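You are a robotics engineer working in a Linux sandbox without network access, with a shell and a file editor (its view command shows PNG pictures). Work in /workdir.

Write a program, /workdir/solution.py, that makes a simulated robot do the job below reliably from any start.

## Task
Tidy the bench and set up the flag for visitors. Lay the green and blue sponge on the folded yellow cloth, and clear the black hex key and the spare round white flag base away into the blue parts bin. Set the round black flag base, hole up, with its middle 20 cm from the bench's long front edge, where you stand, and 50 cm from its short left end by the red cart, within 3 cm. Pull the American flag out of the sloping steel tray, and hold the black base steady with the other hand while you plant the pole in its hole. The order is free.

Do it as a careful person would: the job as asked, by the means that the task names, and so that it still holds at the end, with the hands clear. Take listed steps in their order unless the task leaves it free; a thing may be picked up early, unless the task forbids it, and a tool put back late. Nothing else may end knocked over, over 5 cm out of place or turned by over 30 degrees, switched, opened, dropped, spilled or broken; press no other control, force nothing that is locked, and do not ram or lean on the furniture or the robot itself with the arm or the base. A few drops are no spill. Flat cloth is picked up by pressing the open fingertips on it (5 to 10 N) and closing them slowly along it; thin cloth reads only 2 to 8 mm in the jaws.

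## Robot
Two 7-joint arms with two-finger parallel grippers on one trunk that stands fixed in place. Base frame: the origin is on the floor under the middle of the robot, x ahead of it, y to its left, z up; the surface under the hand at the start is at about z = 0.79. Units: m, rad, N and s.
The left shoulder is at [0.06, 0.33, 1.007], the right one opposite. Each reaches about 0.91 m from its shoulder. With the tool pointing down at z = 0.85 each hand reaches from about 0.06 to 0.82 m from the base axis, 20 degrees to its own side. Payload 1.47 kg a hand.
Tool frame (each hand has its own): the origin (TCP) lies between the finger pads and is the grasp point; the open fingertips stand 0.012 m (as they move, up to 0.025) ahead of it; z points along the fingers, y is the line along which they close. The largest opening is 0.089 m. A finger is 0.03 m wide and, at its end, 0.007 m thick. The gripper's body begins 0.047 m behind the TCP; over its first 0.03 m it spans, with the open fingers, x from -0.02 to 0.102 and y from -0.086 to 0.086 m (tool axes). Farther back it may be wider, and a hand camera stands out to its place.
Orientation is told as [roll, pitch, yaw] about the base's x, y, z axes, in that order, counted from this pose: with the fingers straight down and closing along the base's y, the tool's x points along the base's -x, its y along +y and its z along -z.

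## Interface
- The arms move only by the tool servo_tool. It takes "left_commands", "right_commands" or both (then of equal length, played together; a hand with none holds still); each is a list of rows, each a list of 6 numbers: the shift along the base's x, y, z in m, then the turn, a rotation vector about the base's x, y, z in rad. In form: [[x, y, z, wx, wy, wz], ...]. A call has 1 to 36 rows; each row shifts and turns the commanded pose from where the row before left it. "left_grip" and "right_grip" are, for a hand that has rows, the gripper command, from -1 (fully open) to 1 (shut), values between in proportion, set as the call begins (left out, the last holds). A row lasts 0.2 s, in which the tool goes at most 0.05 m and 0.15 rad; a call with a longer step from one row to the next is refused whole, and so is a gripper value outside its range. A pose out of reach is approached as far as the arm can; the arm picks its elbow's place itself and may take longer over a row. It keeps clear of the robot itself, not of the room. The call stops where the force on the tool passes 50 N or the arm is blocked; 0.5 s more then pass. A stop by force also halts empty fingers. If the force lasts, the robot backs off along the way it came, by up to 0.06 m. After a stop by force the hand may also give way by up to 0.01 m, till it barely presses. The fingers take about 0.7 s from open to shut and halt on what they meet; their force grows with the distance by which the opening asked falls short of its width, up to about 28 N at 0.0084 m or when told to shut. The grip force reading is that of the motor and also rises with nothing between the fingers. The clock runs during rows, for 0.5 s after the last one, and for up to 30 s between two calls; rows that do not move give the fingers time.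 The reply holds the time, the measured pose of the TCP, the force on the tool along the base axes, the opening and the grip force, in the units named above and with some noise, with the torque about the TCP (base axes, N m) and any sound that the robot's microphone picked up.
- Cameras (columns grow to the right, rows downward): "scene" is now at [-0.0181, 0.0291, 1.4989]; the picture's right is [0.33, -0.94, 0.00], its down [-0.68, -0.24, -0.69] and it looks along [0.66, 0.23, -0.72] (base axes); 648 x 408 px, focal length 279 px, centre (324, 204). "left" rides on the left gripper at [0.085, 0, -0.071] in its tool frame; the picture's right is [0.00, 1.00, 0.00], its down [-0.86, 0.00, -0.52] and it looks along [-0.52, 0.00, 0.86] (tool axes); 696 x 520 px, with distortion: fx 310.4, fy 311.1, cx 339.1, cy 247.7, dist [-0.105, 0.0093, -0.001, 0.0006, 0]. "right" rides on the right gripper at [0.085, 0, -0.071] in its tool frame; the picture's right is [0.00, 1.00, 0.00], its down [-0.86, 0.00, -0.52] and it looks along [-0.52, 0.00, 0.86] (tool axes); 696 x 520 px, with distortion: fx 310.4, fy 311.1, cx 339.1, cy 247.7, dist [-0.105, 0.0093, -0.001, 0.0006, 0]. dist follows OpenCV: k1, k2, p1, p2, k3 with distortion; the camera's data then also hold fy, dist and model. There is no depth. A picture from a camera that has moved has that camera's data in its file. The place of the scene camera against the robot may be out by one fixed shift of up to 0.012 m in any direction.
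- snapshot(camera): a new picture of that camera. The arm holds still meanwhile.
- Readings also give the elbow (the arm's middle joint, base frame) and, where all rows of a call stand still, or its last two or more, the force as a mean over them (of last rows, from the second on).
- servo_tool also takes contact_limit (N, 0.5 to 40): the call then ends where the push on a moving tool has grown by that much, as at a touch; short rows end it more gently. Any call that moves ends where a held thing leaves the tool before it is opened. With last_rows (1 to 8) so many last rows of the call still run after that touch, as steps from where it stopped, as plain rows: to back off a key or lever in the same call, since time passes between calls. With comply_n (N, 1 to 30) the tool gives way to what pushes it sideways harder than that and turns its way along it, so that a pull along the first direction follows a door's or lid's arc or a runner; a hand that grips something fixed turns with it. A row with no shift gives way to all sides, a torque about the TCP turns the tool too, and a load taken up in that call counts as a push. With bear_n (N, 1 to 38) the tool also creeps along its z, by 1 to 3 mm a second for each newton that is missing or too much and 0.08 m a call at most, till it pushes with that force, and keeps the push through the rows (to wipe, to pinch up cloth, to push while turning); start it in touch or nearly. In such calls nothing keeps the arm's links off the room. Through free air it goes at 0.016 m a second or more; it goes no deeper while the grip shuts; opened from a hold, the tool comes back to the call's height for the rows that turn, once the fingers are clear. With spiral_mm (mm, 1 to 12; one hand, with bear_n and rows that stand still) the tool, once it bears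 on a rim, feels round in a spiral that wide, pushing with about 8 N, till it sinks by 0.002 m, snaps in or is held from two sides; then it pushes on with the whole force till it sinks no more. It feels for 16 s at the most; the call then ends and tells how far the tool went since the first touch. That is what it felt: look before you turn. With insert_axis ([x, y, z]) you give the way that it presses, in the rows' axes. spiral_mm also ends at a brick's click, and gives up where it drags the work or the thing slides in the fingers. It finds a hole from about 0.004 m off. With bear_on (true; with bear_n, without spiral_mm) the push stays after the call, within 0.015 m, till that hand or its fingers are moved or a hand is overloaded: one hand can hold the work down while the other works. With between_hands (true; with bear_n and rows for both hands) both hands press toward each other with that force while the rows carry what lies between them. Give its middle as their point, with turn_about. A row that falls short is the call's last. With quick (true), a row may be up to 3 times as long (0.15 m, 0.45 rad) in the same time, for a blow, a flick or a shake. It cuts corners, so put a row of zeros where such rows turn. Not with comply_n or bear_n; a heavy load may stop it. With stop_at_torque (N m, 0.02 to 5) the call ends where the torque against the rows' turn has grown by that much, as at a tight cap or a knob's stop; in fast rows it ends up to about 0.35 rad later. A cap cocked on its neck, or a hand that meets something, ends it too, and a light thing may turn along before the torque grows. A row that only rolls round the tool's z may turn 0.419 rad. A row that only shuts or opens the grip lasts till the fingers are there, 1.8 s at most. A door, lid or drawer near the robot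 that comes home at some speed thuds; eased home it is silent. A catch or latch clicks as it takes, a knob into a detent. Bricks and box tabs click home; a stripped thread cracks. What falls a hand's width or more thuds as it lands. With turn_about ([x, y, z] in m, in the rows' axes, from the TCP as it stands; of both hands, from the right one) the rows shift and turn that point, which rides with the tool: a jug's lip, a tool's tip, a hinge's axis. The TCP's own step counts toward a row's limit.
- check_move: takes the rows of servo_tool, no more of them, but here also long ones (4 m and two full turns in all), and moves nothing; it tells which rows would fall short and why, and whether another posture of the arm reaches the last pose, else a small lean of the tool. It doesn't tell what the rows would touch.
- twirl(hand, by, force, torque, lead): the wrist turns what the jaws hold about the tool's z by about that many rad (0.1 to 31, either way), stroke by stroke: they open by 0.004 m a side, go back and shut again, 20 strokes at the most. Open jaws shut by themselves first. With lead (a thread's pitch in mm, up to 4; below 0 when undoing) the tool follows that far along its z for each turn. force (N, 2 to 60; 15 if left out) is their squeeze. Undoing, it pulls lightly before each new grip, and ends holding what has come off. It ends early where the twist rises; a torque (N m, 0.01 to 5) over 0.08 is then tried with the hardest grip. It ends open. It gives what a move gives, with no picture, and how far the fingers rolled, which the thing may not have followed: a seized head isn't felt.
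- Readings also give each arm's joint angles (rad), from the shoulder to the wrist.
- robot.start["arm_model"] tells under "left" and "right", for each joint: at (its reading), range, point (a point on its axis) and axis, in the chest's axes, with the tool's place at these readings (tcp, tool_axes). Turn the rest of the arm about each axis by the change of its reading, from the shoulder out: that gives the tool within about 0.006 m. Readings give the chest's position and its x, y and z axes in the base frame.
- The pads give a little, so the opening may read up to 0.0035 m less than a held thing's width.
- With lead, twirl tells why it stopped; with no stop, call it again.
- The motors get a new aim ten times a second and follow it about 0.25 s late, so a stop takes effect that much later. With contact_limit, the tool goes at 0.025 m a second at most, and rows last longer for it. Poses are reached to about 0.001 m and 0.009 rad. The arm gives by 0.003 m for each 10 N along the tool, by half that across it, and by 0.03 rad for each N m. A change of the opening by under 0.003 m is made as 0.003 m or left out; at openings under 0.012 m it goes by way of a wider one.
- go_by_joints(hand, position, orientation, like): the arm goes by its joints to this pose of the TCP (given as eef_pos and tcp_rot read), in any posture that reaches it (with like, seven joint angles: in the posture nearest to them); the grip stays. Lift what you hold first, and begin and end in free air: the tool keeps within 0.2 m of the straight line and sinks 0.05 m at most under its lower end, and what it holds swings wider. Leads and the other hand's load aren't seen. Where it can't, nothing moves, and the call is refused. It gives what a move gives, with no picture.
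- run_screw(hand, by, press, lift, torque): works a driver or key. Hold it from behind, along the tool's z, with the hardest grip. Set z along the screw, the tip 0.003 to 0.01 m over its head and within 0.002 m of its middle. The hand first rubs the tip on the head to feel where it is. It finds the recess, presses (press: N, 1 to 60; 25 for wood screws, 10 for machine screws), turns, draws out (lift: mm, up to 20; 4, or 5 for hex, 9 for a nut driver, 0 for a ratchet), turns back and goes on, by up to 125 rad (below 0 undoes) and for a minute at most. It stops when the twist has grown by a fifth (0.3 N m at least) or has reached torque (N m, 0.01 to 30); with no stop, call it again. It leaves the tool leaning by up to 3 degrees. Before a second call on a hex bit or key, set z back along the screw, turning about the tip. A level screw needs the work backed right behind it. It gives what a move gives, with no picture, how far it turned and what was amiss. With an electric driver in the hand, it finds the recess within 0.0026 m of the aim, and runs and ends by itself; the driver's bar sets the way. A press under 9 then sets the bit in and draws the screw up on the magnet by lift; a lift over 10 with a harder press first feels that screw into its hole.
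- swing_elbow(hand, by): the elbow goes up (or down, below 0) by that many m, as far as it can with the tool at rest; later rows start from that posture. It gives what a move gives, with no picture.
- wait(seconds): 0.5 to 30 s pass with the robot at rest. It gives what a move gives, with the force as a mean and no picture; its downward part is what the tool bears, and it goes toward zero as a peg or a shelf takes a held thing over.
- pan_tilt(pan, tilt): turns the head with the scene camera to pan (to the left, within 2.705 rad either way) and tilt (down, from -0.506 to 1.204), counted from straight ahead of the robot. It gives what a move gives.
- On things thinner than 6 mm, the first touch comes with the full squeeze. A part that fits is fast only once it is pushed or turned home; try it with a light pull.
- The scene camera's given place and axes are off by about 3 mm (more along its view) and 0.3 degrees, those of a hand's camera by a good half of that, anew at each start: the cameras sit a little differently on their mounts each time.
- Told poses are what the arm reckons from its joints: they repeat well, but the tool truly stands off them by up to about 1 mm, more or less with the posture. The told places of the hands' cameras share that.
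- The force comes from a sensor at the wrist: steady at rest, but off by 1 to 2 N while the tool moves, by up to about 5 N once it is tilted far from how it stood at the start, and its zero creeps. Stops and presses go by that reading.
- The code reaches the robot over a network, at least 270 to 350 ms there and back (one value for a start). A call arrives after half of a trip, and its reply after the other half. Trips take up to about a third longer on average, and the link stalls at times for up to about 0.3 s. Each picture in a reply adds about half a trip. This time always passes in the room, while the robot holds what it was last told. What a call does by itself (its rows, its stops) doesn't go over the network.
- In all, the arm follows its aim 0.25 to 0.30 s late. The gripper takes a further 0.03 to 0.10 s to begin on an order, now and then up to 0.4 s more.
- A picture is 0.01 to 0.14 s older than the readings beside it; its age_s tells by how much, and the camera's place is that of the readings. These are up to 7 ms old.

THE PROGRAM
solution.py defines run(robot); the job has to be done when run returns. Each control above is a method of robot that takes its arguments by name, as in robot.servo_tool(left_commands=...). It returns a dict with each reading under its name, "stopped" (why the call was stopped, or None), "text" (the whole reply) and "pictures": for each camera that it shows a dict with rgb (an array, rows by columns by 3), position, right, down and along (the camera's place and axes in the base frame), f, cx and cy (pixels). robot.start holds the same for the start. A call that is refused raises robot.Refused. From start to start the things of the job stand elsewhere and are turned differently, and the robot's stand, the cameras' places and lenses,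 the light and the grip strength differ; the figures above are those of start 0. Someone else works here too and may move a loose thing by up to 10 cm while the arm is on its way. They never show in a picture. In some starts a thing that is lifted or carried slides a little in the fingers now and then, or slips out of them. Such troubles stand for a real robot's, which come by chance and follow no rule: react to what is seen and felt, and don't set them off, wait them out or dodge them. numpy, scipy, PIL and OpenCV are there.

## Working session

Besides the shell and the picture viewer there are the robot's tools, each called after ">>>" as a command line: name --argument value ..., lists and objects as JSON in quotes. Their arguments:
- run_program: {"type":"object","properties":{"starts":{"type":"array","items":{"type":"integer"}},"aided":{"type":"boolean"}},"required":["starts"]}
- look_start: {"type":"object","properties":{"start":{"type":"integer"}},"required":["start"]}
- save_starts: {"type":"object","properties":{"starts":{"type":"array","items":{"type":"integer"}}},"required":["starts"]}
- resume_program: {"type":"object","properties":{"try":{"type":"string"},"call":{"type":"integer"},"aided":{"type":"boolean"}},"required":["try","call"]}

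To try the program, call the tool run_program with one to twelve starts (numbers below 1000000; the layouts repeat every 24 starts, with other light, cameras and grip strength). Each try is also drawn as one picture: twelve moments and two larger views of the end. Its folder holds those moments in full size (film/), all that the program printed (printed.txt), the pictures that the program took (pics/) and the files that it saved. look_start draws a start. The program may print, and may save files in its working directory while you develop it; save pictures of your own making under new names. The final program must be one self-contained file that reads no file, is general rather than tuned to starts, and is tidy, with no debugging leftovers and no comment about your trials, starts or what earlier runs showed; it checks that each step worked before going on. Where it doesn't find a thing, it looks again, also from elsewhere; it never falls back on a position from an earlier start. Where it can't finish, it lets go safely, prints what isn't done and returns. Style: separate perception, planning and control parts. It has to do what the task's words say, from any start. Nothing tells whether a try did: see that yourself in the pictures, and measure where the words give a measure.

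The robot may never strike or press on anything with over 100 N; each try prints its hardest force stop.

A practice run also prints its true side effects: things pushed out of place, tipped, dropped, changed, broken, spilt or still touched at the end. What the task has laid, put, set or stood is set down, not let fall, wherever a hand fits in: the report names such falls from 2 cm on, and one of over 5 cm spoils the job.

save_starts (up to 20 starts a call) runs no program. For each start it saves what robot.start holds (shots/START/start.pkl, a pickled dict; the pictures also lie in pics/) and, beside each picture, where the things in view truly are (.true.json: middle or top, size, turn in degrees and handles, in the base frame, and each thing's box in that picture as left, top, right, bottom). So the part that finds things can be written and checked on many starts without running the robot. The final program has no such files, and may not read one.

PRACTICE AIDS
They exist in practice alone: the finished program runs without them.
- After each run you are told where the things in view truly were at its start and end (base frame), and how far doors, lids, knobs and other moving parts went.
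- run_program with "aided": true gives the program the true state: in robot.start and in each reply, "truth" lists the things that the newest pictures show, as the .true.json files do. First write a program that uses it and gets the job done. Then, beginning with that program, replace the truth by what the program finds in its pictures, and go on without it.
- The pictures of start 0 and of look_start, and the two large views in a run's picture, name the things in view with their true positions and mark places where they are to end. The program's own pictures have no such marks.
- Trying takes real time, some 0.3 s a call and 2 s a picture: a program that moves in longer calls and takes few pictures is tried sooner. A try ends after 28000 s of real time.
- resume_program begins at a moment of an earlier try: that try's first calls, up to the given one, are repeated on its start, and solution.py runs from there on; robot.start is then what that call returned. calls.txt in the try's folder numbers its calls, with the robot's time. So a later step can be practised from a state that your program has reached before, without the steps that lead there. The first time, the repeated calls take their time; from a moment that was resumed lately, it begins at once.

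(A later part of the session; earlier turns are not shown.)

```bash
cd /workdir; cat src/p4_control.py; cat src/p5_job.py | head -280
```

```text
# ======================================================================================
# Control
# ======================================================================================

class Mishap(Exception):
    """A step did not end as it should."""


class Refusal(Mishap):
    """The robot would not make a move."""


class Body:
    """The robot's controls, with its latest readings and what each hand holds."""

    def __init__(self, robot):
        self.robot, self.readings = robot, robot.start
        self.arms = {side: Arm(robot.start, side) for side in SIDES}
        self.holds = dict.fromkeys(SIDES)

    def call(self, control, **arguments):
        """Runs one of the robot's controls, and checks that what was held is still held."""
        try:
            reply = getattr(self.robot, control)(**arguments)
        except self.robot.Refused as refusal:
            dev_log("REFUSED", control, refusal)  #DEV
            raise Refusal(f"a move was refused ({refusal})") from refusal
        if "left_eef_pos" in reply:
            self.readings = reply
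        dev_call(self, control, arguments, reply)  #DEV
        for side in SIDES:
            if self.holds[side] and not self.grips(side):
                self.holds[side] = None
                raise Mishap(f"the {side} hand lost what it held")
        return reply

    def reading(self, side, name):
        return np.array(self.readings[f"{side}_{name}"], float)

    def joints(self, side):
        return self.reading(side, "joint angles")

    def width(self, side):
        return float(self.reading(side, "width"))

    def grips(self, side):
        return self.width(side) > 0.0015 and self.reading(side, "grip_force") > 1.5

    def pose(self, side):
        axes = Rotation.from_euler("xyz", self.reading(side, "tcp_rot")).as_matrix() @ TOOL_DOWN
        return self.reading(side, "eef_pos"), axes

    def hand(self, side):
        hold = self.holds[side]
        return Hand(self.width(side), hold.spheres()) if hold else Hand(self.width(side))

    def spheres(self, side):
        return whole_arm(self.arms[side], self.hand(side), self.joints(side), *self.pose(side))

    def own_hand(self, camera):
        """Spheres of the hand on which a camera rides."""
        opening = self.width(camera)
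        return carry(np.vstack([finger_spheres(opening), palm_spheres(opening)[:-2]]), *self.pose(camera))

    def in_the_way(self, camera):
        """Spheres of the robot that may hide things from a camera."""
        spheres = [self.own_hand(side) if side == camera else self.spheres(side) for side in SIDES]
        return np.vstack(spheres) + (0, 0, 0, 0.003)

    def picture(self, camera):
        return self.call("snapshot", camera=camera)["pictures"][camera]

    def glide(self, side, point, axes=None, step=0.03, limit=None):
        """Moves the tool straight; with a limit, only till it touches. True if it got there."""
        start, start_axes = self.pose(side)
        shift = point - start
        spin = np.zeros(3) if axes is None else turn_between(start_axes, axes)
        count = int(np.ceil(max(np.linalg.norm(shift) / step, np.linalg.norm(spin) / 0.1, 1)))
        row = (np.r_[shift, spin] / count).tolist()
        guard = {} if limit is None else {"contact_limit": limit}
        for done in range(0, count, 36):
            rows = {f"{side}_commands": [row] * min(36, count - done)}
            if self.call("servo_tool", **rows, **guard)["stopped"]:
                return False
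        return True

    def shift(self, side, by, **how):
        return self.glide(side, self.pose(side)[0] + by, **how)

    def grip(self, side, opening):
        """Drives the fingers toward an opening."""
        command = float(np.clip(1 - 2 * opening / FULL_OPENING, -1, 1))
        self.call("servo_tool", **{f"{side}_commands": [[0.0] * 6] * 4, f"{side}_grip": command})

    def let_go(self, side, opening):
        self.holds[side] = None
        self.grip(side, opening)

    def hop(self, side, joints):
        """Goes to a posture by the joints; where that is refused, in halves and at last by the tool."""
        (point,), (axes,) = self.arms[side].pose(joints)
        angles = Rotation.from_matrix(axes @ TOOL_DOWN).as_euler("xyz")
        try:
            arrived = not self.call("go_by_joints", hand=side, position=point.tolist(),
                                    orientation=angles.tolist(), like=joints.tolist())["stopped"]
        except Refusal:
            if np.abs(joints - self.joints(side)).max() > 0.3:
                self.hop(side, (joints + self.joints(side)) / 2)
                return self.hop(side, joints)
            arrived = self.glide(side, point, axes, step=0.015)
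        if not arrived or np.abs(self.joints(side) - joints).max() > 0.5:
            raise Mishap(f"the {side} arm did not get where it was sent")
        return None

    def follow(self, side, path):
        """Goes through the postures of a path."""
        for joints in split_path(self.arms[side], path):
            self.hop(side, joints)
# ======================================================================================
# The job
# ======================================================================================

WORDS = {"sponge": "the sponge", "cloth": "the cloth", "bin": "the parts bin", "key": "the hex key",
         "white": "the white base", "black": "the black base", "flag": "the flag"}
RESTS_ON = {"sponge": ("cloth",), "key": (), "white": ("key",), "black": ()}
LOOKOUTS = ((0.42, -0.68), (0.28, -0.28), (0.22, -0.58), (0.50, -0.42), (0.38, -0.10), (0.15, -0.85))
ALL_ROUND = np.arange(12) * np.pi / 6


def other(side):
    return SIDES[1 - SIDES.index(side)]


class Worker:
    """Looking and getting about."""

    def __init__(self, robot):
        self.body = Body(robot)
        self.scene = None
        self.start = robot.start
        self.failed = []

    def free_hands(self):
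        return [side for side in SIDES if self.body.holds[side] is None]

    def balanced(self, view):
        return view.balance(lambda points: on_top(self.scene.bench, points, 0.01))

    def view(self, camera, picture=None):
        """A view of the bench, without what the robot, its load and the tray hide."""
        view = View(picture or self.body.picture(camera), self.body.in_the_way(camera), self.scene.tray)
        if isinstance(self.body.holds.get(camera), Hold):
            view.hide(carry(self.body.holds[camera].spheres(), *self.body.pose(camera)) + (0, 0, 0, 0.008))
        return self.balanced(view)

    def room(self, side, without=(), alone=False):
        spheres = np.zeros((0, 4)) if alone else self.body.spheres(other(side)) + (0, 0, 0, 0.005)
        return Room(self.scene.solids(without), spheres)

    def stances(self, side, hand, room, options, thorough=False):
        """The options that can be taken, the best first; those like a failed one count as worse."""
        options = [replace(o, cost=o.cost + 1.5 * sum(o.is_like(f) for f in self.failed)) for o in options]
        return settle(self.body.arms[side], hand, room, options, thorough)

    def travel(self, side, joints):
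        arm, now = self.body.arms[side], self.body.joints(side)
        points, axes = arm.pose(np.array([now, joints]))
        if (np.abs(joints - now).max() < 0.2 and np.linalg.norm(points[0] - points[1]) < 0.002
                and np.abs(axes[0] - axes[1]).max() < 0.01):
            return
        path = find_path(arm, self.body.hand(side), self.room(side), now, joints)
        if path is None:
            raise Mishap(f"there is no free way for the {side} arm")
        self.body.follow(side, path)

    def park(self, side):
        self.travel(side, parking_joints(self.body.arms[side]))

    def aim(self, target, sides, bearings=ALL_ROUND, pitches=(-8, 10, 30, 50), distance=0.36):
        """Brings one of the hands' cameras to bear on a point. Tells which, or None if none can."""
        choices = []
        for side in sides:
            options = viewing_options(target, distance, bearings, pitches, self.room(side, ("flag",), True))
            choices += [(stance.cost + 0.15 * np.abs(stance.joints - self.body.joints(side)).max(), side, stance)
                        for stance in self.stances(side, self.body.hand(side), self.room(side, alone=True), options)]
        if not choices:
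            return None
        _, side, stance = min(choices, key=lambda choice: choice[0])
        self.park(other(side))
        self.travel(side, stance.joints)
        return side

    def notice(self, names, views, area=None):
        """Updates the places of those of the things that the views show, and names them."""
        seen = []
        for name in FINDERS:
            if name in names:
                place = self.scene.find(name, views, area)
                dev_seen(self, name, place)  #DEV
                if place:
                    self.scene.places[name] = place
                    seen.append(name)
        return seen

    def search(self, name, near=None):
        """Looks for a thing near a point, then all over the bench and from several sides."""
        self.scene.places.pop(name, None)
        targets = ([] if near is None else [near]) + [self.scene.bench.to_base((*spot, 0)) for spot in LOOKOUTS]
        for bearings, target in itertools.product((ALL_ROUND, (0.9, 1.4), (-0.9, -1.4)), targets):
            side = self.aim(target, self.free_hands(), bearings)
            if side and self.notice([name], [self.view(side)]):
                return
        raise Mishap(f"{WORDS[name]} was not found")

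    def bench_from(self, pictures):
        views = [View(picture, self.body.in_the_way(camera)) for camera, picture in pictures.items()]
        return find_bench([view.balance(lambda p: (np.abs(p[..., 0] - 0.56) < 0.14) & (np.abs(p[..., 1]) < 0.4))
                           for view in views])

    def survey(self):
        """Finds the bench and what is on it."""
        pictures = {side: self.start["pictures"][side] for side in SIDES}
        bench = self.bench_from(pictures)
        for pan in (0.5, 0.1, 0.9):
            if bench is None:
                self.body.call("pan_tilt", pan=pan, tilt=0.95)
                bench = self.bench_from({camera: self.body.picture(camera) for camera in ("scene", *SIDES)})
        if bench is None:
            raise Mishap("the bench was not found")
        self.scene = Scene(bench)
        dev_bench(self)  #DEV
        self.notice(FINDERS, [self.view(side, picture) for side, picture in pictures.items()])
        for side in sorted(SIDES, key=lambda s: -abs(self.body.pose(s)[0][1])):
            self.park(side)
        for spot in LOOKOUTS[:2]:
            missing = [name for name in FINDERS if name not in self.scene.places]
            side = missing and self.aim(bench.to_base((*spot, 0)), SIDES)
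            if side:
                self.notice(missing, [self.view(side)])


class Tidier(Worker):
    """Taking things and setting them down."""

    def targets(self, name):
        if HOMES[name] is None:
            return spots_near(self.scene.goal(), 0.012, 1.0)
        home = self.scene.places[HOMES[name]]
        if name == "sponge":
            return spots_near(home.point + UP * CLOTH[2], 0.015, 0.5)
        return spots_in_bin(name, home)

    def free_spots(self, name):
        return clear_spots(self.scene.bench, self.room("left", (name,), True), self.scene.goal())

    def settings(self, side, hold, targets):
        hand = Hand(jaws_for(hold.name, hold.place).release, hold.spheres())
        room = self.room(side, (hold.name, *RESTS_ON[hold.name]), True)
        return self.stances(side, hand, room, hold.setting_options(targets))

    def choose(self, name, targets):
        """The cost, the hand and the grasp with which a thing is best brought to one of the targets."""
        place = self.scene.places[name]
        hand, options = Hand(jaws_for(name, place).meet), grasp_options(name, place)
        plans = []
        for side in self.free_hands():
            for grasp in distinct(self.stances(side, hand, self.room(side, (name,), True), options, True))[:24]:
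                if plans and grasp.cost + 0.2 > min(plan[0] for plan in plans):
                    break
                settings = self.settings(side, Hold(name, place, grasp.point, grasp.axes), targets)
                if settings:
                    plans.append((grasp.cost + settings[0].cost, side, grasp))
        return min(plans, key=lambda plan: plan[0], default=None)

    def plan_move(self, name):
        """The hand and the grasp for a thing, and whether it has to go by way of a free spot."""
        direct = self.choose(name, self.targets(name))
        if direct and direct[0] < 5:
            return direct[1], direct[2], False
        relay = self.choose(name, self.free_spots(name))
        if relay and (direct is None or relay[0] + 2 < direct[0]):
            return relay[1], relay[2], True
        if direct:
            return direct[1], direct[2], False
        raise Mishap(f"no hand can get at {WORDS[name]}")

    def check_place(self, side, name, stance):
        """Looks at the thing that a stance is meant for. Gives the stance, corrected, or None if it has moved."""
        planned, view = self.scene.places[name], self.view(side)
        reach = 0.03 if name in ("key", "white", "black") else 0.09
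        if self.notice([name], [view], around(planned.point, reach)):
            return follow_thing(name, stance, planned, self.scene.places[name])
        if not self.scene.is_gone(name, view):
            return stance
        if not self.notice([name], [view]):
            self.search(name, planned.point)
        return None

    def take(self, side, name, grasp):
        """Picks a thing up. False if it is no longer where the grasp was planned."""
        body, jaws = self.body, jaws_for(name, self.scene.places[name])
        self.park(other(side))
        body.grip(side, jaws.meet)
        self.travel(side, grasp.joints)
        grasp = self.check_place(side, name, grasp)
        if grasp is None:
            return False
        body.glide(side, grasp.point + grasp.back, grasp.axes)
        down = body.glide(side, grasp.point + UP * 0.005 * (name == "key"), step=0.004, limit=4)
        if down and not self.scene.is_gone(name, self.view(side)):
            if name == "key":
                body.glide(side, grasp.point - UP * 0.005, step=0.001, limit=3)
                body.shift(side, -UP * 0.0012)
            body.grip(side, jaws.squeeze)
            if body.grips(side) and body.width(side) < jaws.widest:
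                body.holds[side] = Hold(name, self.scene.places.pop(name), *body.pose(side))
                body.shift(side, UP * 0.01, step=0.005)
                body.shift(side, grasp.back - UP * 0.01, step=0.015)
                return True
            body.grip(side, jaws.meet)
        self.failed.append(grasp)
        body.glide(side, grasp.point + grasp.back)
        if not self.notice([name], [self.view(side)]):
            self.search(name, grasp.point)
        return False

    def lower(self, side, setting):
        """Lowers what a hand holds till it rests, and lets go. False if it meets something on the way."""
        body, hold = self.body, self.body.holds[side]
        body.glide(side, setting.point + setting.back, setting.axes)
        if body.glide(side, setting.point + UP * 0.025, step=0.004, limit=4):
            body.glide(side, setting.point - UP * 0.006, step=0.0015, limit=2.5)
        height = body.pose(side)[0][2] - setting.point[2]
        dev_log("set down at", round(height, 4))  #DEV
        if height < 0.02:
            body.let_go(side, jaws_for(hold.name, hold.place).release)
            body.shift(side, UP * 0.03, step=0.01)
        body.glide(side, setting.point + setting.back)
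        return body.holds[side] is None

    def put(self, side, relay):
        """Sets down what a hand holds, where it belongs or on a free spot, and looks where it lies."""
        hold = self.body.holds[side]
        name, home = hold.name, None if relay else HOMES[hold.name]
        for _ in range(6):
            settings = self.settings(side, hold, self.free_spots(name) if relay else self.targets(name))
            if not settings:
                break
            now = self.body.joints(side)
            setting = min(settings, key=lambda s: s.cost + 0.1 * np.abs(s.joints - now).max())
            dev_plan(name + " set", side, setting, relay)  #DEV
            self.park(other(side))
            self.travel(side, setting.joints)
            setting = self.check_place(side, home, setting) if home else setting
            if setting and self.lower(side, setting):
                return self.check_setting(side, hold, setting.target, home)
            self.failed += [setting] if setting else []
        raise Mishap(f"{WORDS[name]} could not be set down")

    def check_setting(self, side, hold, target, home):
        """Finds a thing that was just let go. Low in the bin it may be out of sight."""
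        view = self.view(side)
        stayed = home is None or not self.scene.is_gone(home, view)
        if not stayed:
            self.search(home, target.point)
        if stayed and self.notice([hold.name], [view], around(target.point, 0.12)):
            return
        if stayed and home == "bin":
            self.scene.places[hold.name] = replace(target, form=hold.place.form)
        else:
            self.search(hold.name, target.point)

    def clear_hands(self):
        """After a mishap: sets down what is held, if there is room, and raises the hands off the bench."""
        for side in SIDES:
            hold = self.body.holds[side]
            if isinstance(hold, Hold):
                self.put(side, relay=True)
            elif hold is None:
                self.body.grip(side, max(self.body.width(side), 0.03))
                self.body.shift(side, UP * max(BENCH_Z + 0.13 - self.body.pose(side)[0][2], 0), step=0.015)

    def bring(self, name):
        """Brings a thing to where it belongs, however often it is moved or slips."""
        lost_at = None
        for _ in range(8):
            for needed in filter(None, (HOMES[name], name)):
                if needed not in self.scene.places:
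                    self.search(needed, lost_at)
            if self.scene.is_home(name):
                return
            side, grasp, relay = self.plan_move(name)
            dev_plan(name, side, grasp, relay)  #DEV
            try:
                if self.take(side, name, grasp):
                    self.put(side, relay)
            except Mishap as mishap:
                print(f"With {WORDS[name]}: {mishap}.")
```

```bash
cd /workdir; sed -n 281,500p src/p5_job.py; for f in build devlog ed sum show fake replay; do echo "#### $f"; cat dev/$f.py; done
```

```text
                lost_at = np.r_[self.body.pose(side)[0][:2], BENCH_Z]
                self.failed.append(grasp)
                self.clear_hands()
        raise Mishap("too many tries failed")


class Planter(Tidier):
    """Taking the flag with the left hand, and planting it while the right one holds the base."""

    def close_view(self, side):
        """A view for the pole, which stands in front of everything but the camera's own hand."""
        return self.balanced(View(self.body.picture(side), self.body.own_hand(side)))

    def find_flag(self):
        """The pole in the tray, from two views at least half a radian apart."""
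        guess, planes = self.scene.upright_in_tray(), []
        for bearing in (-0.75, -0.1, 0.35, -1.05, -0.4, 0.6):
            if self.aim(guess.at(0.09), ["left"], [bearing], (54, 45, 62), 0.27):
                plane = sight_pole(self.close_view("left"), guess, (0.03, 0.15), 0.09, 0.25)
                partners = [known for known in planes if plane is not None and abs(known[:3] @ plane[:3]) < 0.88]
                if partners:
                    return pole_in([partners[-1], plane], guess)
                planes += [] if plane is None else [plane]
        raise Mishap("the flag was not found in the tray")

    def pull_flag(self):
        body = self.body
        body.grip("left", POLE_OPENING)
        pole = self.find_flag()
        dev_pole("in tray", pole)  #DEV
        grasps = self.stances("left", Hand(POLE_OPENING), self.room("left", ("flag",)), pole_options(pole))
        if not grasps:
            raise Mishap("the flag is out of reach")
        grasp = grasps[0]
        dev_plan("pole", "left", grasp)  #DEV
        self.scene.flag_solids = flag_parts(pole, self.scene.bench.yaw)
        self.travel("left", grasp.joints)
        plane = sight_pole(self.close_view("left"), pole, (0.04, 0.14), 0.012, 0.08)
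        if plane is None:
            raise Mishap("the pole is not where it seemed to be")
        seen = pole_in([plane], pole)
        if body.glide("left", grasp.point + seen.at(POLE_GRIP) - pole.at(POLE_GRIP), step=0.004, limit=3):
            body.grip("left", 0.0)
            if body.grips("left") and body.width("left") < 0.009:
                body.holds["left"] = seen.into(*body.pose("left"))
                if body.shift("left", seen.axis * 0.06, step=0.004, limit=12):
                    self.scene.flag_solids = []
                    body.shift("left", -0.08 * heading(self.scene.bench.yaw), step=0.02)
                    return
        self.failed.append(grasp)
        body.let_go("left", POLE_OPENING)
        body.shift("left", grasp.back, step=0.01)
        raise Mishap("the pole could not be pulled out")

    def plan_planting(self):
        """A stance for each hand at the base, clear of one another."""
        place, held, arm = self.scene.places["black"], self.body.holds["left"], self.body.arms["right"]
        hand = Hand(self.body.width("left"), held.spheres()[5:])
        plans = []
        for steadying in self.stances("right", Hand(BASE_OPENING), self.room("right", ("black",), True),
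                                      steadying_options(place), True):
            if plans and steadying.cost > min(plan[0] for plan in plans):
                break
            right = whole_arm(arm, Hand(2 * BOSS_RADIUS), steadying.working_joints, steadying.point, steadying.axes)
            options = planting_options(held, self.body.pose("left")[1], place, steadying.target)
            plantings = self.stances("left", hand, Room(self.scene.solids(("black",)), right), options)
            plans += [(steadying.cost + planting.cost, steadying, planting) for planting in plantings[:1]]
        if not plans:
            raise Mishap("the hands can't both get at the base")
        return min(plans, key=lambda plan: plan[0])[1:]

    def held_pole(self):
        return self.body.holds["left"].out_of(*self.body.pose("left"))

    def note_pole(self, pole):
        dev_pole("held", pole)  #DEV
        self.body.holds["left"] = pole.into(*self.body.pose("left"))

    def measure_pole(self, reach, lean):
        """Corrects how the pole lies in the left hand, from a view of each hand's camera."""
        guess = self.held_pole()
        planes = [sight_pole(self.close_view(side), guess, (0.004, 0.07), reach, lean) for side in SIDES]
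        if any(plane is None for plane in planes):
            raise Mishap("the pole was not seen in the hand")
        self.note_pole(pole_in(planes, guess))

    def steady_base(self, steadying):
        """Takes hold of the base, and on the way measures the pole that hovers over it."""
        body = self.body
        body.grip("right", BASE_OPENING)
        self.travel("right", steadying.joints)
        steadying = self.check_place("right", "black", steadying)
        if steadying is None or not self.scene.is_home("black"):
            raise Mishap("the black base has moved")
        self.move_tip(self.scene.places["black"].point + UP * (BOSS_HEIGHT + HOVER), step=0.015)
        self.measure_pole(0.03, 0.35)
        if body.glide("right", steadying.point, step=0.004, limit=4):
            body.grip("right", 0.0)
            if 0.012 < body.width("right") < 0.03:
                return
        self.failed.append(steadying)
        raise Mishap("the black base could not be held")

    def sight_mouth(self, planting):
        """Draws the pole back till the left camera has its tip and the base in view. Tells where the hole opens."""
        self.body.glide("left", planting.point + planting.back, step=0.015)
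        place = self.scene.places["black"]
        views = [self.view("left"), self.close_view("right")]
        for _ in range(2):
            place.point = nearest_in([sight_base(view, place) for view in views], place.point)
        dev_seen(self, "black", place)  #DEV
        self.note_pole(with_tip(views[0], self.held_pole()))
        return place.point + UP * BOSS_HEIGHT

    def move_tip(self, point, **how):
        """Brings the pole's tip to a point, with the pole upright."""
        held, axes = self.body.holds["left"], self.body.pose("left")[1]
        axes = align(axes @ held.axis, UP) @ axes
        return self.body.glide("left", point - axes @ held.tip, axes, **how)

    def feel_for_hole(self, mouth):
        """Taps the pole lightly round the hole's likely place till it goes in. Tells the height of the rim."""
        guess, rim, doubt = HoleGuess(), mouth[2], 0.008
        for _ in range(12):
            self.move_tip(np.r_[mouth[:2] + guess.best(), rim + doubt], step=0.002)
            self.body.shift("left", -UP * (2 * doubt + 0.003), step=0.001, limit=2)
            tip = self.held_pole().tip
            dev_log("tap", (tip - mouth) * 1e3)  #DEV
            if tip[2] < rim - doubt:
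                return rim
            guess.rule_out((tip - mouth)[:2])
            rim, doubt = tip[2], 0.003
            self.body.shift("left", UP * doubt)
        return None

    def insert(self, planting):
        """Lines the pole up over the hole by both cameras, and pushes it home."""
        for _ in range(3):
            mouth = self.sight_mouth(planting)
            self.move_tip(mouth + UP * HOVER, step=0.015)
            if not self.move_tip(mouth + UP * 0.011, step=0.004, limit=3):
                break
            self.measure_pole(0.008, 0.12)
            rim = self.feel_for_hole(mouth)
            if rim is not None:
                home = not self.body.shift("left", -UP * HOLE_DEPTH, step=0.0015, limit=5)
                dev_log("depth", rim - self.held_pole().tip[2], home)  #DEV
                if home and rim - self.held_pole().tip[2] > 0.7 * HOLE_DEPTH:
                    return
            self.raise_pole(planting)
        raise Mishap("the pole did not go into the hole")

    def raise_pole(self, planting):
        rise = (planting.point + planting.back - self.body.pose("left")[0])[2]
        self.body.shift("left", UP * max(rise, 0), step=0.005)

    def leave_base(self, steadying):
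        self.body.grip("right", BASE_OPENING)
        self.body.shift("right", steadying.back * (0.4, 0.4, 0.15), step=0.005)
        self.body.glide("right", steadying.point + steadying.back, step=0.015)

    def plant(self):
        """Plants the held flag in the base and lets go of both."""
        body = self.body
        steadying, planting = self.plan_planting()
        dev_plan("steady", "right", steadying)  #DEV
        dev_plan("plant", "left", planting)  #DEV
        self.park("right")
        self.travel("left", planting.joints)
        try:
            self.steady_base(steadying)
            self.insert(planting)
            pole, ahead = self.held_pole(), unit(body.pose("left")[1][:, 2] * (1, 1, 0))
            body.let_go("left", POLE_OPENING)
            body.shift("left", -0.05 * ahead + 0.03 * UP, step=0.008)
            self.scene.flag_solids = flag_parts(pole, np.arctan2(ahead[1], ahead[0]))
        finally:
            if body.holds["left"]:
                self.raise_pole(planting)
            if body.pose("right")[0][2] < steadying.point[2] + 0.06:
                self.leave_base(steadying)

    def flag_stands(self):
        """Whether both hands' cameras, from where they are, see the pole upright on the base."""
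        upright = Pole(self.scene.places["black"].point + UP * (BOSS_HEIGHT - HOLE_DEPTH), UP)
        planes = [sight_pole(self.close_view(side), upright, (0.035, 0.12), 0.012, 0.1) for side in SIDES]
        return all(plane is not None for plane in planes)

    def set_up_flag(self):
        for _ in range(6):
            self.bring("black")
            try:
                if self.body.holds["left"] is None:
                    self.pull_flag()
                self.plant()
                if self.flag_stands():
                    return
            except Mishap as mishap:
                print(f"With the flag: {mishap}.")
        raise Mishap("too many tries failed")


def run(robot):
    job = Planter(robot)
    job.survey()
    for name in HOMES:
        try:
            job.bring(name)
        except Mishap as mishap:
            print("NOT DONE", name, mishap)
    job.set_up_flag()
    for side in SIDES:
        job.park(side)
#### build
import sys,glob,re
final='final' in sys.argv
parts=[open(f).read().rstrip('\n')+'\n' for f in sorted(glob.glob('/workdir/src/p*.py'))]
if final:
    s='\n\n'.join(parts); s=''.join(l for l in s.splitlines(True) if not l.rstrip().endswith('#DEV'))
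else:
    s='\n\n'.join(parts[:1]+[open('/workdir/dev/devlog.py').read()]+parts[1:])
    for a in sys.argv[1:]:
        if a.endswith('.py'): s+='\n\n'+open(a).read()
compile(s,'solution.py','exec'); open('/workdir/solution.py','w').write(s); print(len(s.splitlines()),'lines')
#### devlog
import time as _time, pickle as _pickle
np.set_printoptions(precision=4, suppress=True, linewidth=220)
DEV = {"n": 0, "truth": {}, "t0": _time.process_time(), "pics": 0, "bench_y": None}
import builtins as _b, os as _os, sys as _sys
_LOG = _sys.stdout if _os.environ.get("DEVOUT") or _os.getcwd() == "/workdir" and __name__ == "solution" else open("log.txt", "w", buffering=1)
def dev_log(*a):
    _b.print(f"[{DEV['n']:3d}]", *a, file=_LOG)
def print(*a):
    _b.print(*a)
    if _LOG is not _sys.stdout: dev_log("PRINT", *a)
def dev_truth(reply):
    tr = reply.get("truth") if hasattr(reply, "get") else None
    if not tr: return
    things = tr["things"] if isinstance(tr, dict) and "things" in tr else tr
    if isinstance(things, dict): things = [t for v in things.values() for t in (v["things"] if isinstance(v, dict) else v)]
    for t in things:
        if not isinstance(t, dict): continue
        n = {'folded cleaning cloth': 'cloth', 'parts bin': 'bin', 'hex key': 'key', 'pin block': 'block', 'small american flag': 'flag', "black stand's hole": 'hole'}.get(t["name"], t["name"])
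        if n == 'flag desk stand': DEV["truth"].setdefault('_stands', []).append(t); DEV["truth"]['_stands'] = DEV["truth"]['_stands'][-2:]
        DEV["truth"][n] = t
def dev_call(body, control, args, reply):
    DEV["n"] += 1
    dev_truth(reply)
    if control == "snapshot":
        cam = args["camera"]
        _pickle.dump({"readings": {k: v for k, v in body.readings.items() if k not in ("pictures", "text")}, "truth": reply.get("truth"), "holds": {s: h and dict(h.__dict__, place=getattr(h, 'place', None) and h.place.__dict__) for s, h in body.holds.items()}}, open(f"state_{DEV['n']:03d}.pkl", "wb"))
        dev_log("   snap", cam); return
    side = args.get("hand") or ("left" if "left_commands" in args else "right")
    extra = {k: (round(v, 2) if isinstance(v, float) else v) for k, v in args.items() if k not in ("hand", "position", "orientation", "like", "left_commands", "right_commands")}
    sound = [l for l in reply["text"].split("\n") if "sound" in l.lower() or "heard" in l.lower() or "spiral" in l.lower() or "felt" in l.lower()]
    dev_log("  ", control[:5], side[0], extra or "", "p", body.reading(side, "eef_pos"), "w", body.width(side), "gf", body.reading(side, "grip_force"), "F", body.reading(side, "ft_force"), "t", reply["time"], "cpu", round(_time.process_time() - DEV["t0"]), ("STOP " + str(reply["stopped"])) if reply["stopped"] else "", sound or "")
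def dev_seen(job, name, place):
    if not DEV["truth"]: dev_truth(job.start)
    if place is None: return dev_log("seen", name, None)
    T = DEV["truth"]; t = T.get(name); e = ""
    if name in ("white", "black") and T.get('_stands'):
        t = min(T['_stands'], key=lambda t: np.linalg.norm(np.array(t["centre"][:2]) - place.point[:2]))
    if t and "centre" in t:
        c = np.array(t["centre"][:2])
        if name == "key" and "yaw" in t: c = c + .0155 * heading(np.radians(t['yaw'] - 90))[:2] - .001 * heading(np.radians(t['yaw']))[:2]
        e = f"err {np.round((place.point[:2] - c) * 1e3, 1)} tyaw {t.get('yaw')} tilt {t.get('tilt')}"
    dev_log("seen", name, place.point, f"yaw {np.degrees(place.yaw):.0f} q {place.quality:.2f}", place.form, e)
def dev_bench(job):
    dev_log("bench", job.scene.bench.point, round(np.degrees(job.scene.bench.yaw), 2), "goal", job.scene.goal())
def dev_plan(name, side, st, relay=False):
    z = st.axes[:, 2]
    dev_log("PLAN", name, side, "relay" if relay else "", "cost", round(float(st.cost), 2), st.point, "z", np.round(z, 2), "x", np.round(st.axes[:, 0], 2), "back", st.back, "q", np.round(st.joints, 2))
def dev_resume(robot, cls, start_no):
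    """A job object for a resumed try: the arm model and the scene come from the saved start."""
    class Fake:
        Refused = robot.Refused
        start = _pickle.load(open(f"/workdir/shots/{start_no}/start.pkl", "rb"))
    job = cls(Fake()); pictures = [Fake.start["pictures"][s] for s in SIDES]
    job.scene = Scene(job.bench_from(dict(zip(SIDES, pictures))))
    job.notice(FINDERS, [job.view(s, p) for s, p in zip(SIDES, pictures)])
    job.body.robot = robot; job.body.call("wait", seconds=0.5)
    return job
def dev_pole(what, pole):
    t = DEV["truth"].get("flag")
    dev_log("pole", what, pole.tip, pole.axis, "centre", pole.at(0.139), "truth", t and (t["centre"], t.get("tilt")), DEV["truth"].get("hole", {}).get("top"))
#### ed
P1,P2,P3,P4,P5=['/workdir/src/'+n for n in ('p1_shapes.py','p2_perception.py','p3_planning.py','p4_control.py','p5_job.py')]
def sub(p,a,b):
    s=open(p).read(); assert s.count(a)==1,(p,s.count(a),a); open(p,'w').write(s.replace(a,b))
def between(p,a,b,new):
    s=open(p).read(); assert s.count(a)==1,(p,s.count(a),a); i=s.index(a); j=s.index(b,i+1) if b else len(s); open(p,'w').write(s[:i]+new+s[j:])
#### sum
# condensed log: sum.py RUN [starts...] [-v]
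import sys,glob,re,os
v='-v' in sys.argv; a=[x for x in sys.argv[1:] if x!='-v']
for d in sorted(glob.glob(f'/workdir/runs/{int(a[0]):03d}_*'),key=lambda d:int(d.split('start')[-1])):
    s=d.split('start')[-1]
    if a[1:] and s not in a[1:]: continue
    f=d+'/log.txt' if os.path.exists(d+'/log.txt') else d+'/printed.txt'
    print('=====',s); taps=0; out=[]
    for l in open(f):
        l=l.rstrip(); n=l[:5]
        if ' tap ' in l: taps+=1
        elif 'PLAN' in l:
            m=re.search(r'PLAN (.*?) (left|right) (relay)? ?cost (\S+)',l); out.append(f'{n}{m[1]}/{m[2][0]}{"R" if m[3] else ""} {m[4]}')
        elif 'STOP' in l:
            if 'changed by as much' not in l: out.append('\n  !!'+l[:30]+l[l.index('STOP'):][:150]+'\n')
            elif v: out.append(n+'touch')
        elif 'seen' in l and 'pole' not in l:
            m=re.search(r'seen (\w+) .*err \[ *(\S+) +(\S+) *\]',l)
            if l.endswith('None') and 'q' not in l: out.append(n+'no '+l.split('seen ')[1].split()[0])
            elif m and max(abs(float(m[2])),abs(float(m[3])))>7: out.append(f'{n}ERR {m[1]} {m[2]} {m[3]}')
        elif 'rate' in l:
            r=l.split()[-1]
            if r=='None' or float(r)<0.75: out.append(n+l[6:26])
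        elif 'REFUSED' in l: out.append(n+'refused')
        elif 'PRINT' in l or not l.startswith('['): out.append('\n  !!'+l[:200]+'\n')
        elif 'set down' in l: out.append('dn '+l.split()[-1])
        elif 'depth' in l: out.append(f'taps {taps} depth {float(l.split()[-2])*1e3:.0f}'); taps=0
        elif "['" in l and 'thud' in l: out.append('\n  !!'+n+l[l.index("['"):]+'\n')
    print('; '.join(out))
#### show
# montage of a run's pictures by call number: show.py RUN scale cols n1 n2 ...
import sys,glob,re,subprocess
run=glob.glob(f'/workdir/runs/{int(sys.argv[1]):03d}_*')
run=[r for r in run if len(run)==1 or r.endswith('start'+sys.argv[2])][0]; args=sys.argv[3:] if len(glob.glob(f'/workdir/runs/{int(sys.argv[1]):03d}_*'))>1 else sys.argv[2:]
states=sorted(glob.glob(f'{run}/state_*.pkl')); pics=[p for p in sorted(glob.glob(f'{run}/pics/*.png'),key=lambda p:int(p.split('/')[-1].split('_')[0])) if not p.split('/')[-1].startswith('000')]
pics=pics[len(pics)-len(states):]; m={int(re.findall(r'(\d+)\.pkl',s)[0]):p for s,p in zip(states,pics)}
fs=[m[int(n)] for n in args[2:]]; print(fs)
subprocess.run(['python3','/workdir/dev/mont.py','/tmp/m.png',args[1],args[0]]+fs)
#### fake
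# plans from the start pictures only, no robot
import sys,pickle,time,json
sys.path.insert(0,'/workdir'); import solution as S; from solution import *
class R:
    class Refused(Exception): pass
def job_for(s):
    r=R(); r.start=pickle.load(open(f'/workdir/shots/{s}/start.pkl','rb'))
    S.DEV['truth'].clear()
    for c in ('left','right'): dev_truth({'truth':json.load(open(f'/workdir/shots/{s}/pics/000_{c}.true.json'))})
    j=Planter(r); j.park=lambda side:None; j.aim=lambda *a,**k:None; j.survey(); return j
if __name__=='__main__':
  for s in map(int,sys.argv[1:]):
    print('=====',s); t=time.time(); j=job_for(s); print('survey',round(time.time()-t,1))
    for side in SIDES:
        t=time.time(); a=j.body.arms[side]; p=find_path(a,j.body.hand(side),j.room(side),j.body.joints(side),parking_joints(a)); print('park',side,p and len(p),p and len(split_path(a,p)),round(time.time()-t,1))
    for n in DESTINATIONS:
        t=time.time()
        if n not in j.scene.places: continue
        try:
            side,g,relay=j.plan_move(n); dev_plan(n,side,g,relay)
            st=j.settings(side,Hold(n,j.scene.places[n],g.point,g.axes),j.free_spots(n) if relay else j.targets(n),True)[0]; dev_plan('   set',side,st); 
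            if not relay: j.scene.places[n]=replace(j.scene.places[n],point=st.target.point,yaw=st.target.yaw)
        except Mishap as m: print('MISHAP',m)
        print(round(time.time()-t,1),'s')
#### replay
# rebuilds the views of a run from its pictures and states
import sys,pickle,glob,json,time,re
sys.path.insert(0,'/workdir'); sys.path.insert(0,'/workdir/dev'); import solution as S; from solution import *
from cam import loadd
from fake import job_for,R
def snaps(run):
    states=sorted(glob.glob(f'{run}/state_*.pkl')); pics=[p for p in sorted(glob.glob(f'{run}/pics/*.png')) if not p.split('/')[-1].startswith('000')]
    pics=pics[len(pics)-len(states):]
    return [(int(re.findall(r'(\d+)\.pkl',s)[0]),s,p) for s,p in zip(states,pics)]
def view_of(j,s,p):
    st=pickle.load(open(s,'rb')); j.body.readings=st['readings']; dev_truth(st)
    cam=p.split('_')[-1][:-4]; return j.view(cam,loadd(p)),cam,st
if __name__=='__main__':
    run=sys.argv[1]; j=job_for(int(run.rstrip('/').split('start')[-1])%24); names=sys.argv[2].split(','); sel=set(map(int,sys.argv[3:]))
    for n,s,p in snaps(run):
        if sel and n not in sel: continue
        v,cam,st=view_of(j,s,p); S.DEV['n']=n
        for name in names:
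            k=j.scene.places.get(name); t=time.time()
            f=FINDERS[name].find(j.scene.masked(name,v),j.scene.bench,around(k.point,.17) if k else work_area(j.scene.bench),BENCH_Z); dev_seen(j,name,f)
            if k: j.scene.is_gone(name,v)
```

View /workdir/start0/pics/000_scene.png

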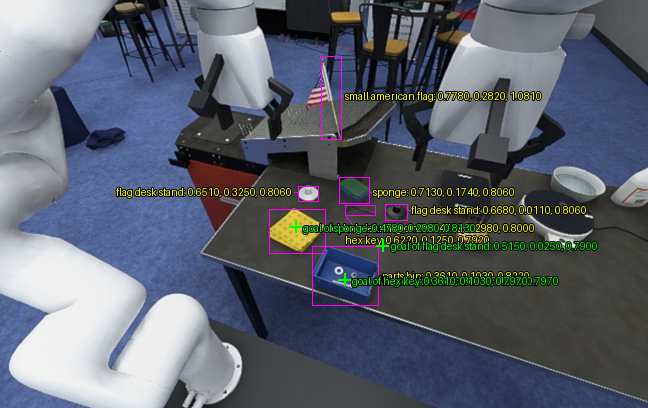

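```bash
cd /workdir; ls runs | tail -20; ls runs/019_start9; ls dev; nproc; free -g
```

```text
012_start0
013_start0
014_start0
015_start0
016_start0
017_start0
018_start1
018_start2
018_start3
018_start4
018_start5
018_start6
019_start0
019_start10
019_start11
019_start7
019_start8
019_start9
020_start2
021_start2
calls.txt
film
film.png
log.txt
pics
printed.txt
solution.py
state_006.pkl
state_009.pkl
state_020.pkl
state_024.pkl
state_027.pkl
state_031.pkl
state_035.pkl
state_038.pkl
state_041.pkl
state_045.pkl
state_047.pkl
state_051.pkl
state_054.pkl
state_064.pkl
state_067.pkl
state_070.pkl
state_083.pkl
state_089.pkl
state_092.pkl
state_105.pkl
state_108.pkl
state_111.pkl
state_124.pkl
state_127.pkl
state_130.pkl
state_143.pkl
state_146.pkl
state_149.pkl
state_162.pkl
state_165.pkl
state_168.pkl
state_181.pkl
state_184.pkl
state_187.pkl
state_206.pkl
state_209.pkl
state_220.pkl
state_226.pkl
state_229.pkl
state_240.pkl
state_243.pkl
state_246.pkl
state_257.pkl
state_260.pkl
state_263.pkl
state_274.pkl
state_277.pkl
state_280.pkl
state_291.pkl
state_294.pkl
state_297.pkl
state_308.pkl
state_311.pkl
state_314.pkl
state_325.pkl
state_328.pkl
state_331.pkl
state_342.pkl
state_345.pkl
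state_348.pkl
state_359.pkl
state_362.pkl
state_365.pkl
state_376.pkl
state_379.pkl
state_382.pkl
state_384.pkl
state_387.pkl
state_390.pkl
state_401.pkl
state_404.pkl
state_407.pkl
state_418.pkl
state_421.pkl
state_424.pkl
state_435.pkl
state_438.pkl
state_441.pkl
state_452.pkl
state_455.pkl
state_458.pkl
state_469.pkl
state_472.pkl
state_475.pkl
state_486.pkl
state_489.pkl
state_492.pkl
state_503.pkl
state_506.pkl
state_509.pkl
state_520.pkl
state_523.pkl
state_526.pkl
state_537.pkl
state_540.pkl
state_543.pkl
state_554.pkl
state_557.pkl
state_560.pkl
state_571.pkl
state_574.pkl
state_577.pkl
state_588.pkl
state_591.pkl
state_594.pkl
state_605.pkl
base.py
build.py
cam.py
devlog.py
ed.py
exp1.py
exp2.py
exp3.py
exp4.py
exp5.py
exp6.py
exp7.py
fake.py
kin.py
mont.py
overlay.py
replay.py
show.py
sum.py
t_gap.py
t_pole.py
t_survey.py
test_plan.py
test_start.py
2
               total        used        free      shared  buff/cache   available
Mem:               3           0           3           0           0           3
Swap:              0           0           0
```

```bash
cd /workdir; python3 dev/sum.py 19; python3 dev/sum.py 18; cat runs/019_start10/printed.txt | head -30
```

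```text
===== 0
[  2]sponge/l 0.8; [ 12]sponge set/l 0.03; [ 15]ERR cloth 10.5 -8.3; dn 0.0057; [ 22]rate cloth 0.7010173; [ 22]key/l 0.35; [ 34]key/l 0.36; [ 46]key set/l 2.66; 
  !![ 47]    go_by l  p [0.5634 0.STOP stopped (left hand): the held thing left the tool; the commanded pose is now the measured one ['heard: thud']
; 
  !![ 47] PRINT With the hex key: the left hand lost what it held.
; [ 53]key/l 0.33; [ 59]rate key -0.23195532; [ 61]no key; [ 63]key/l 0.37; [ 74]key set/l 2.55; dn -0.0054; [ 83]white/l 0.04; [ 92]white set/l 0.75; [ 94]no bin; dn 0.0094; [101]no white; [101]black/l 0.3; [107]rate black 0.6714378; [110]black set/l 0.03; dn 0.0003; [124]pole/l 0.19; [130]steady/r 0.19; [130]plant/l 0.89; [130]refused; taps 1 depth 28
===== 7
[  2]sponge/l 0.33; [ 12]sponge set/l 0.01; [ 14]no cloth; dn 0.0041; [ 21]key/l 0.35; [ 32]key set/l 2.74; dn -0.0065; [ 41]white/l 0.33; [ 51]white set/l 0.81; dn 0.0072; [ 60]no white; [ 60]black/l 0.41; [ 63]no black; [ 63]rate black 0.7062360; [ 69]black set/l 0.05; dn 0.0001; [ 82]pole/l 0.19; [ 88]steady/r 0.2; [ 88]plant/l 0.89; [ 88]refused; taps 1 depth 27
===== 8
[  0]no key; [  4]ERR key -298.2 49.5; [  4]sponge/r 0.96; [ 13]sponge set/r 0.33; [ 16]no cloth; [ 16]rate cloth None; dn 0.0055; 
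  !![ 23] PRINT NOT DONE key no hand can get at the hex key
; [ 23]white/l 0.29; [ 34]white set/l 0.86; dn 0.0088; [ 43]no white; [ 43]black/r 0.0; [ 48]no black; [ 48]rate black 0.5594536; [ 48]black/r 0.0; [ 57]black set/r 0.0; dn 0.0001; [ 71]pole/l 0.19; [ 77]steady/r 0.22; [ 77]plant/l 1.06; [ 77]refused; [ 78]refused; taps 2 depth 23
===== 9
[  2]sponge/l 2.15; [ 12]sponge set/l 0.04; 
  !![ 13]    go_by l  p [ 0.3694 -STOP stopped (left hand): the held thing left the tool; the commanded pose is now the measured one
; 
  !![ 13] PRINT With the sponge: the left hand lost what it held.
; 
  !![ 16]['heard: thud']
; 
  !![ 17]['heard: thud, thud']
; [ 20]ERR sponge -23.7 48.5; [ 20]sponge/l 2.63; [ 24]no sponge; [ 27]rate sponge None; [ 31]no sponge; [ 35]ERR sponge -23.1 41.2; [ 35]sponge/rR 4.14; [ 38]ERR sponge -29.6 37.3; [ 41]rate sponge 0.669074; [ 45]no sponge; [ 47]ERR sponge -12.1 33.9; 
  !![ 47] PRINT NOT DONE sponge no hand can get at the sponge
; [ 47]key/lR 0.03; 
  !![ 58]    servo l  p [0.3897 0.STOP stopped in row 3 (left hand): the held thing left the tool; the commanded pose is now the measured one
; 
  !![ 58] PRINT With the hex key: the left hand lost what it held.
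; [ 64]key/lR 0.03; [ 75]key set/lR 0.17; dn 0.0005; [ 83]key/rR 0.02; [ 97]key set/rR 0.07; dn -0.0002; [105]key/rR 0.02; [116]key set/rR 0.07; dn 0.0; [124]key/rR 0.02; [135]key set/rR 0.07; dn 0.0002; [143]key/rR 0.02; [154]key set/rR 0.07; dn 0.0003; [162]key/rR 0.02; [173]key set/rR 0.07; dn 0.0; [181]key/rR 0.02; [192]key set/rR 0.07; 
  !![196]    servo r {'contact_limSTOP stopped in row 15 (right hand): the held thing left the tool; the commanded pose is now the measured one
; 
  !![196] PRINT With the hex key: the right hand lost what it held.
; 
  !![200] PRINT NOT DONE key too many tries failed
; [200]white/lR 0.01; [212]white set/lR 0.15; dn 0.005; [220]white/rR 0.0; [232]white set/rR 0.06; dn -0.0001; [240]white/rR 0.0; [249]white set/rR 0.06; dn -0.0002; [257]white/rR 0.0; [266]white set/rR 0.06; dn 0.0; [274]white/rR 0.0; [283]white set/rR 0.06; dn 0.0002; [291]white/rR 0.0; [300]white set/rR 0.06; dn 0.0; [308]white/rR 0.0; [317]white set/rR 0.06; dn 0.0; [325]white/rR 0.0; [334]white set/rR 0.06; dn -0.0001; 
  !![342] PRINT NOT DONE white too many tries failed
; [342]black/rR 0.0; [345]no black; [345]rate black 0.6147158; [351]black set/rR 0.19; dn 0.0004; [359]black/rR 0.05; [362]no black; [362]rate black 0.6881758; [368]black set/rR 0.19; dn -0.0001; [376]black/rR 0.05; [382]rate black 0.5725584; [384]black/rR 0.07; [390]rate black 0.7247952; [393]black set/rR 0.18; dn 0.0001; [401]black/rR 0.05; [410]black set/rR 0.19; dn -0.0002; [418]black/rR 0.04; [424]rate black 0.6642049; [427]black set/rR 0.19; dn -0.0001; [435]black/rR 0.05; [441]rate black 0.7355969; [444]black set/rR 0.21; dn 0.0001; [452]black/rR 0.04; [458]rate black 0.7363462; [461]black set/rR 0.19; dn -0.0002; 
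  !![469] PRINT NOT DONE black too many tries failed
; [469]black/rR 0.04; [475]rate black 0.6720226; [478]black set/rR 0.21; dn -0.0001; [486]black/rR 0.04; [492]rate black 0.7139141; [495]black set/rR 0.2; dn -0.0001; [503]black/rR 0.05; [506]no black; [506]rate black 0.7155515; [509]rate black 0.6688574; [512]black set/rR 0.19; dn 0.0; [520]black/rR 0.04; [526]rate black 0.7017539; [529]black set/rR 0.19; dn 0.0; [537]black/rR 0.05; [543]rate black 0.6667912; [546]black set/rR 0.19; dn 0.0002; [554]black/rR 0.06; [560]rate black 0.6645066; [563]black set/rR 0.19; dn 0.0; [571]black/rR 0.04; [577]rate black 0.6852928; [580]black set/rR 0.22; dn 0.0001; [588]black/rR 0.04; [594]rate black 0.7291525; [597]black set/rR 0.2; dn 0.0002
===== 10
[  2]sponge/l 1.28; [ 12]sponge set/l 0.04; [ 14]ERR cloth 7.1 -8.6; dn 0.0057; [ 21]rate cloth 0.6386496; [ 21]key/l 0.36; [ 32]key set/l 2.6; dn -0.0067; [ 41]white/l 0.45; [ 50]white set/l 0.88; 
  !![ 51]    go_by l  p [0.7122 0.STOP stopped (left hand): the held thing left the tool; the commanded pose is now the measured one ['heard: thud']
; 
  !![ 51] PRINT With the white base: the left hand lost what it held.
; [ 57]white/l 0.3; [ 66]white set/l 0.77; dn 0.0091; [ 75]no white; [ 75]black/r 0.31; [ 86]black set/r 0.03; dn 0.0016; [100]pole/l 0.19; [106]steady/r 0.18; [106]plant/l 1.09; [106]refused; [106]refused; taps 1 depth 20
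===== 11
[  2]sponge/l 1.91; [ 12]sponge set/l 0.03; dn 0.0039; [ 22]key/r 0.65; [ 30]rate key 0.133892844; [ 32]key/r 0.79; [ 43]key set/r 2.75; [ 45]ERR bin 12.4 -20.3; [ 45]key set/r 2.74; [ 47]ERR bin -7.1 5.; [ 47]key set/r 2.75; [ 49]ERR bin 13.5 -22.8; [ 49]key set/r 2.74; [ 51]key set/r 2.75; [ 53]ERR bin 6.1 -12.6; [ 53]key set/r 2.75; [ 55]no bin; dn 0.0023; [ 62]white/l 0.31; [ 73]white set/l 1.21; dn 0.0189; [ 82]no white; [ 82]black/l 0.0; [ 85]no black; [ 85]rate black 0.7000098; [ 91]black set/l 0.1; dn 0.0034; [105]pole/l 0.19; [111]steady/r 0.19; [111]plant/l 1.02; [111]refused; taps 1 depth 21
===== 1
[  2]sponge/l 0.81; [ 12]sponge set/l 0.05; [ 14]ERR cloth 1.7 -14.2; [ 14]sponge set/l 0.05; [ 16]ERR cloth 1.9 -14.2; dn 0.0047; [ 23]key/r 0.32; [ 36]key set/r 2.47; dn -0.0057; [ 45]white/l 0.31; [ 55]white set/l 0.85; dn 0.0092; [ 64]no white; [ 64]black/r 0.0; [ 75]black set/r 0.0; dn -0.0001; [ 90]pole/l 0.19; [ 96]steady/r 0.18; [ 96]plant/l 1.08; [ 96]refused; taps 1 depth 33
===== 2
[  3]sponge/l 1.01; [ 13]sponge set/l 0.08; [ 17]no cloth; [ 17]rate cloth 0.7415359; dn 0.0047; [ 24]rate cloth 0.7143379; [ 24]key/l 0.37; 
  !![ 34]    servo l  p [0.5536 0.STOP stopped in row 3 (left hand): the held thing left the tool; the commanded pose is now the measured one
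; 
  !!With the hex key: the left hand lost what it held.
; [ 41]key/l 0.65; 
  !![ 52]    servo l  p [0.5459 0.STOP stopped in row 3 (left hand): the held thing left the tool; the commanded pose is now the measured one
; 
  !!With the hex key: the left hand lost what it held.
; [ 59]key/l 0.37; 
  !![ 70]    servo l  p [0.5586 0.STOP stopped in row 3 (left hand): the held thing left the tool; the commanded pose is now the measured one
; 
  !!With the hex key: the left hand lost what it held.
; [ 76]key/l 0.7; [ 87]key set/l 2.51; dn -0.0067; [ 96]white/l 0.29; [105]white set/l 0.93; dn 0.0087; [114]no white; [114]black/l 0.0; [120]rate black 0.5756461; [122]black/l 0.0; [131]black set/l 0.0; dn -0.0001; [146]pole/l 0.16; [152]steady/r 0.33; [152]plant/l 1.28; taps 2 depth 24
===== 3
[  2]sponge/l 2.38; [ 12]sponge set/l 0.09; [ 14]ERR cloth 3.8 8.6; dn 0.0037; [ 21]rate cloth 0.6716766; [ 21]key/l 0.33; [ 32]key set/l 2.89; dn -0.0047; [ 41]ERR key -13. 0.8; [ 41]white/l 0.28; [ 47]rate white 0.0; [ 49]white/l 0.25; [ 58]white set/l 0.85; dn 0.0095; [ 67]no white; [ 67]black/r 0.0; [ 78]black set/r 0.2; dn 0.0; [ 92]pole/l 0.19; [ 98]steady/r 1.16; [ 98]plant/l 1.54; [ 98]refused; [ 99]refused; taps 1 depth 22
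===== 4
[  0]no scale; [  0]ERR sponge 2.3 10.8; [  0]no key; [  5]no key; [  9]sponge/l 0.5; [ 19]sponge set/l 0.02; [ 22]no cloth; dn 0.0046; [ 29]rate cloth 0.6843181; [ 29]key/l 0.35; [ 40]key set/l 2.49; 
  !![ 41]    go_by l  p [0.5831 0.STOP stopped (left hand): the held thing left the tool; the commanded pose is now the measured one ['heard: thud']
; 
  !!With the hex key: the left hand lost what it held.
; [ 47]ERR key -29.8 4.4; [ 47]key/l 1.35; [ 50]ERR key -32.3 6.4; [ 58]key set/l 2.63; dn -0.0059; [ 67]ERR key -3.5 29.6; [ 67]white/l 0.0; [ 76]white set/l 0.77; [ 78]no bin; dn 0.0135; [ 85]no white; [ 85]black/l 0.0; [ 94]black set/l 0.0; 
  !![ 95]    go_by l  p [0.6463 0.STOP stopped (left hand): the held thing left the tool; the commanded pose is now the measured one ['heard: thud']
; 
  !!With the black base: the left hand lost what it held.
; [101]black/l 0.0; [110]black set/l 0.0; dn 0.0037; [125]pole/l 0.19; [131]steady/r 0.22; [131]plant/l 0.88; taps 1 depth 18
===== 5
[  0]no scale; [  5]no scale; [  8]no scale; [  8]sponge/l 0.6; [ 18]sponge set/l 0.05; [ 21]no cloth; dn 0.0037; [ 28]rate cloth 0.6714148; [ 28]key/l 0.33; [ 39]key set/l 2.52; dn -0.0069; [ 48]white/l 0.01; [ 57]white set/l 0.85; [ 59]no bin; dn 0.0092; [ 66]no white; [ 66]black/l 0.0; [ 75]black set/l 0.0; dn 0.0001; [ 90]pole/l 0.17; [ 96]steady/r 0.19; [ 96]plant/l 1.07; taps 8 depth 24
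===== 6
[  2]sponge/l 0.03; [ 11]sponge set/l 0.02; [ 13]no cloth; dn 0.0039; [ 20]rate cloth 0.7461337; [ 20]key/l 0.36; [ 31]key set/l 2.69; dn -0.0058; [ 40]white/l 0.31; [ 49]white set/l 0.81; dn 0.009; [ 58]no white; [ 58]black/l 0.0; [ 61]no black; [ 61]rate black 0.7067484; [ 64]rate black 0.6674767; [ 67]black set/l 0.1; dn 0.0; [ 81]pole/l 0.19; [ 87]steady/r 0.19; [ 87]plant/l 0.88; [ 87]refused; taps 2 depth 24
With the white base: the left hand lost what it held.
```

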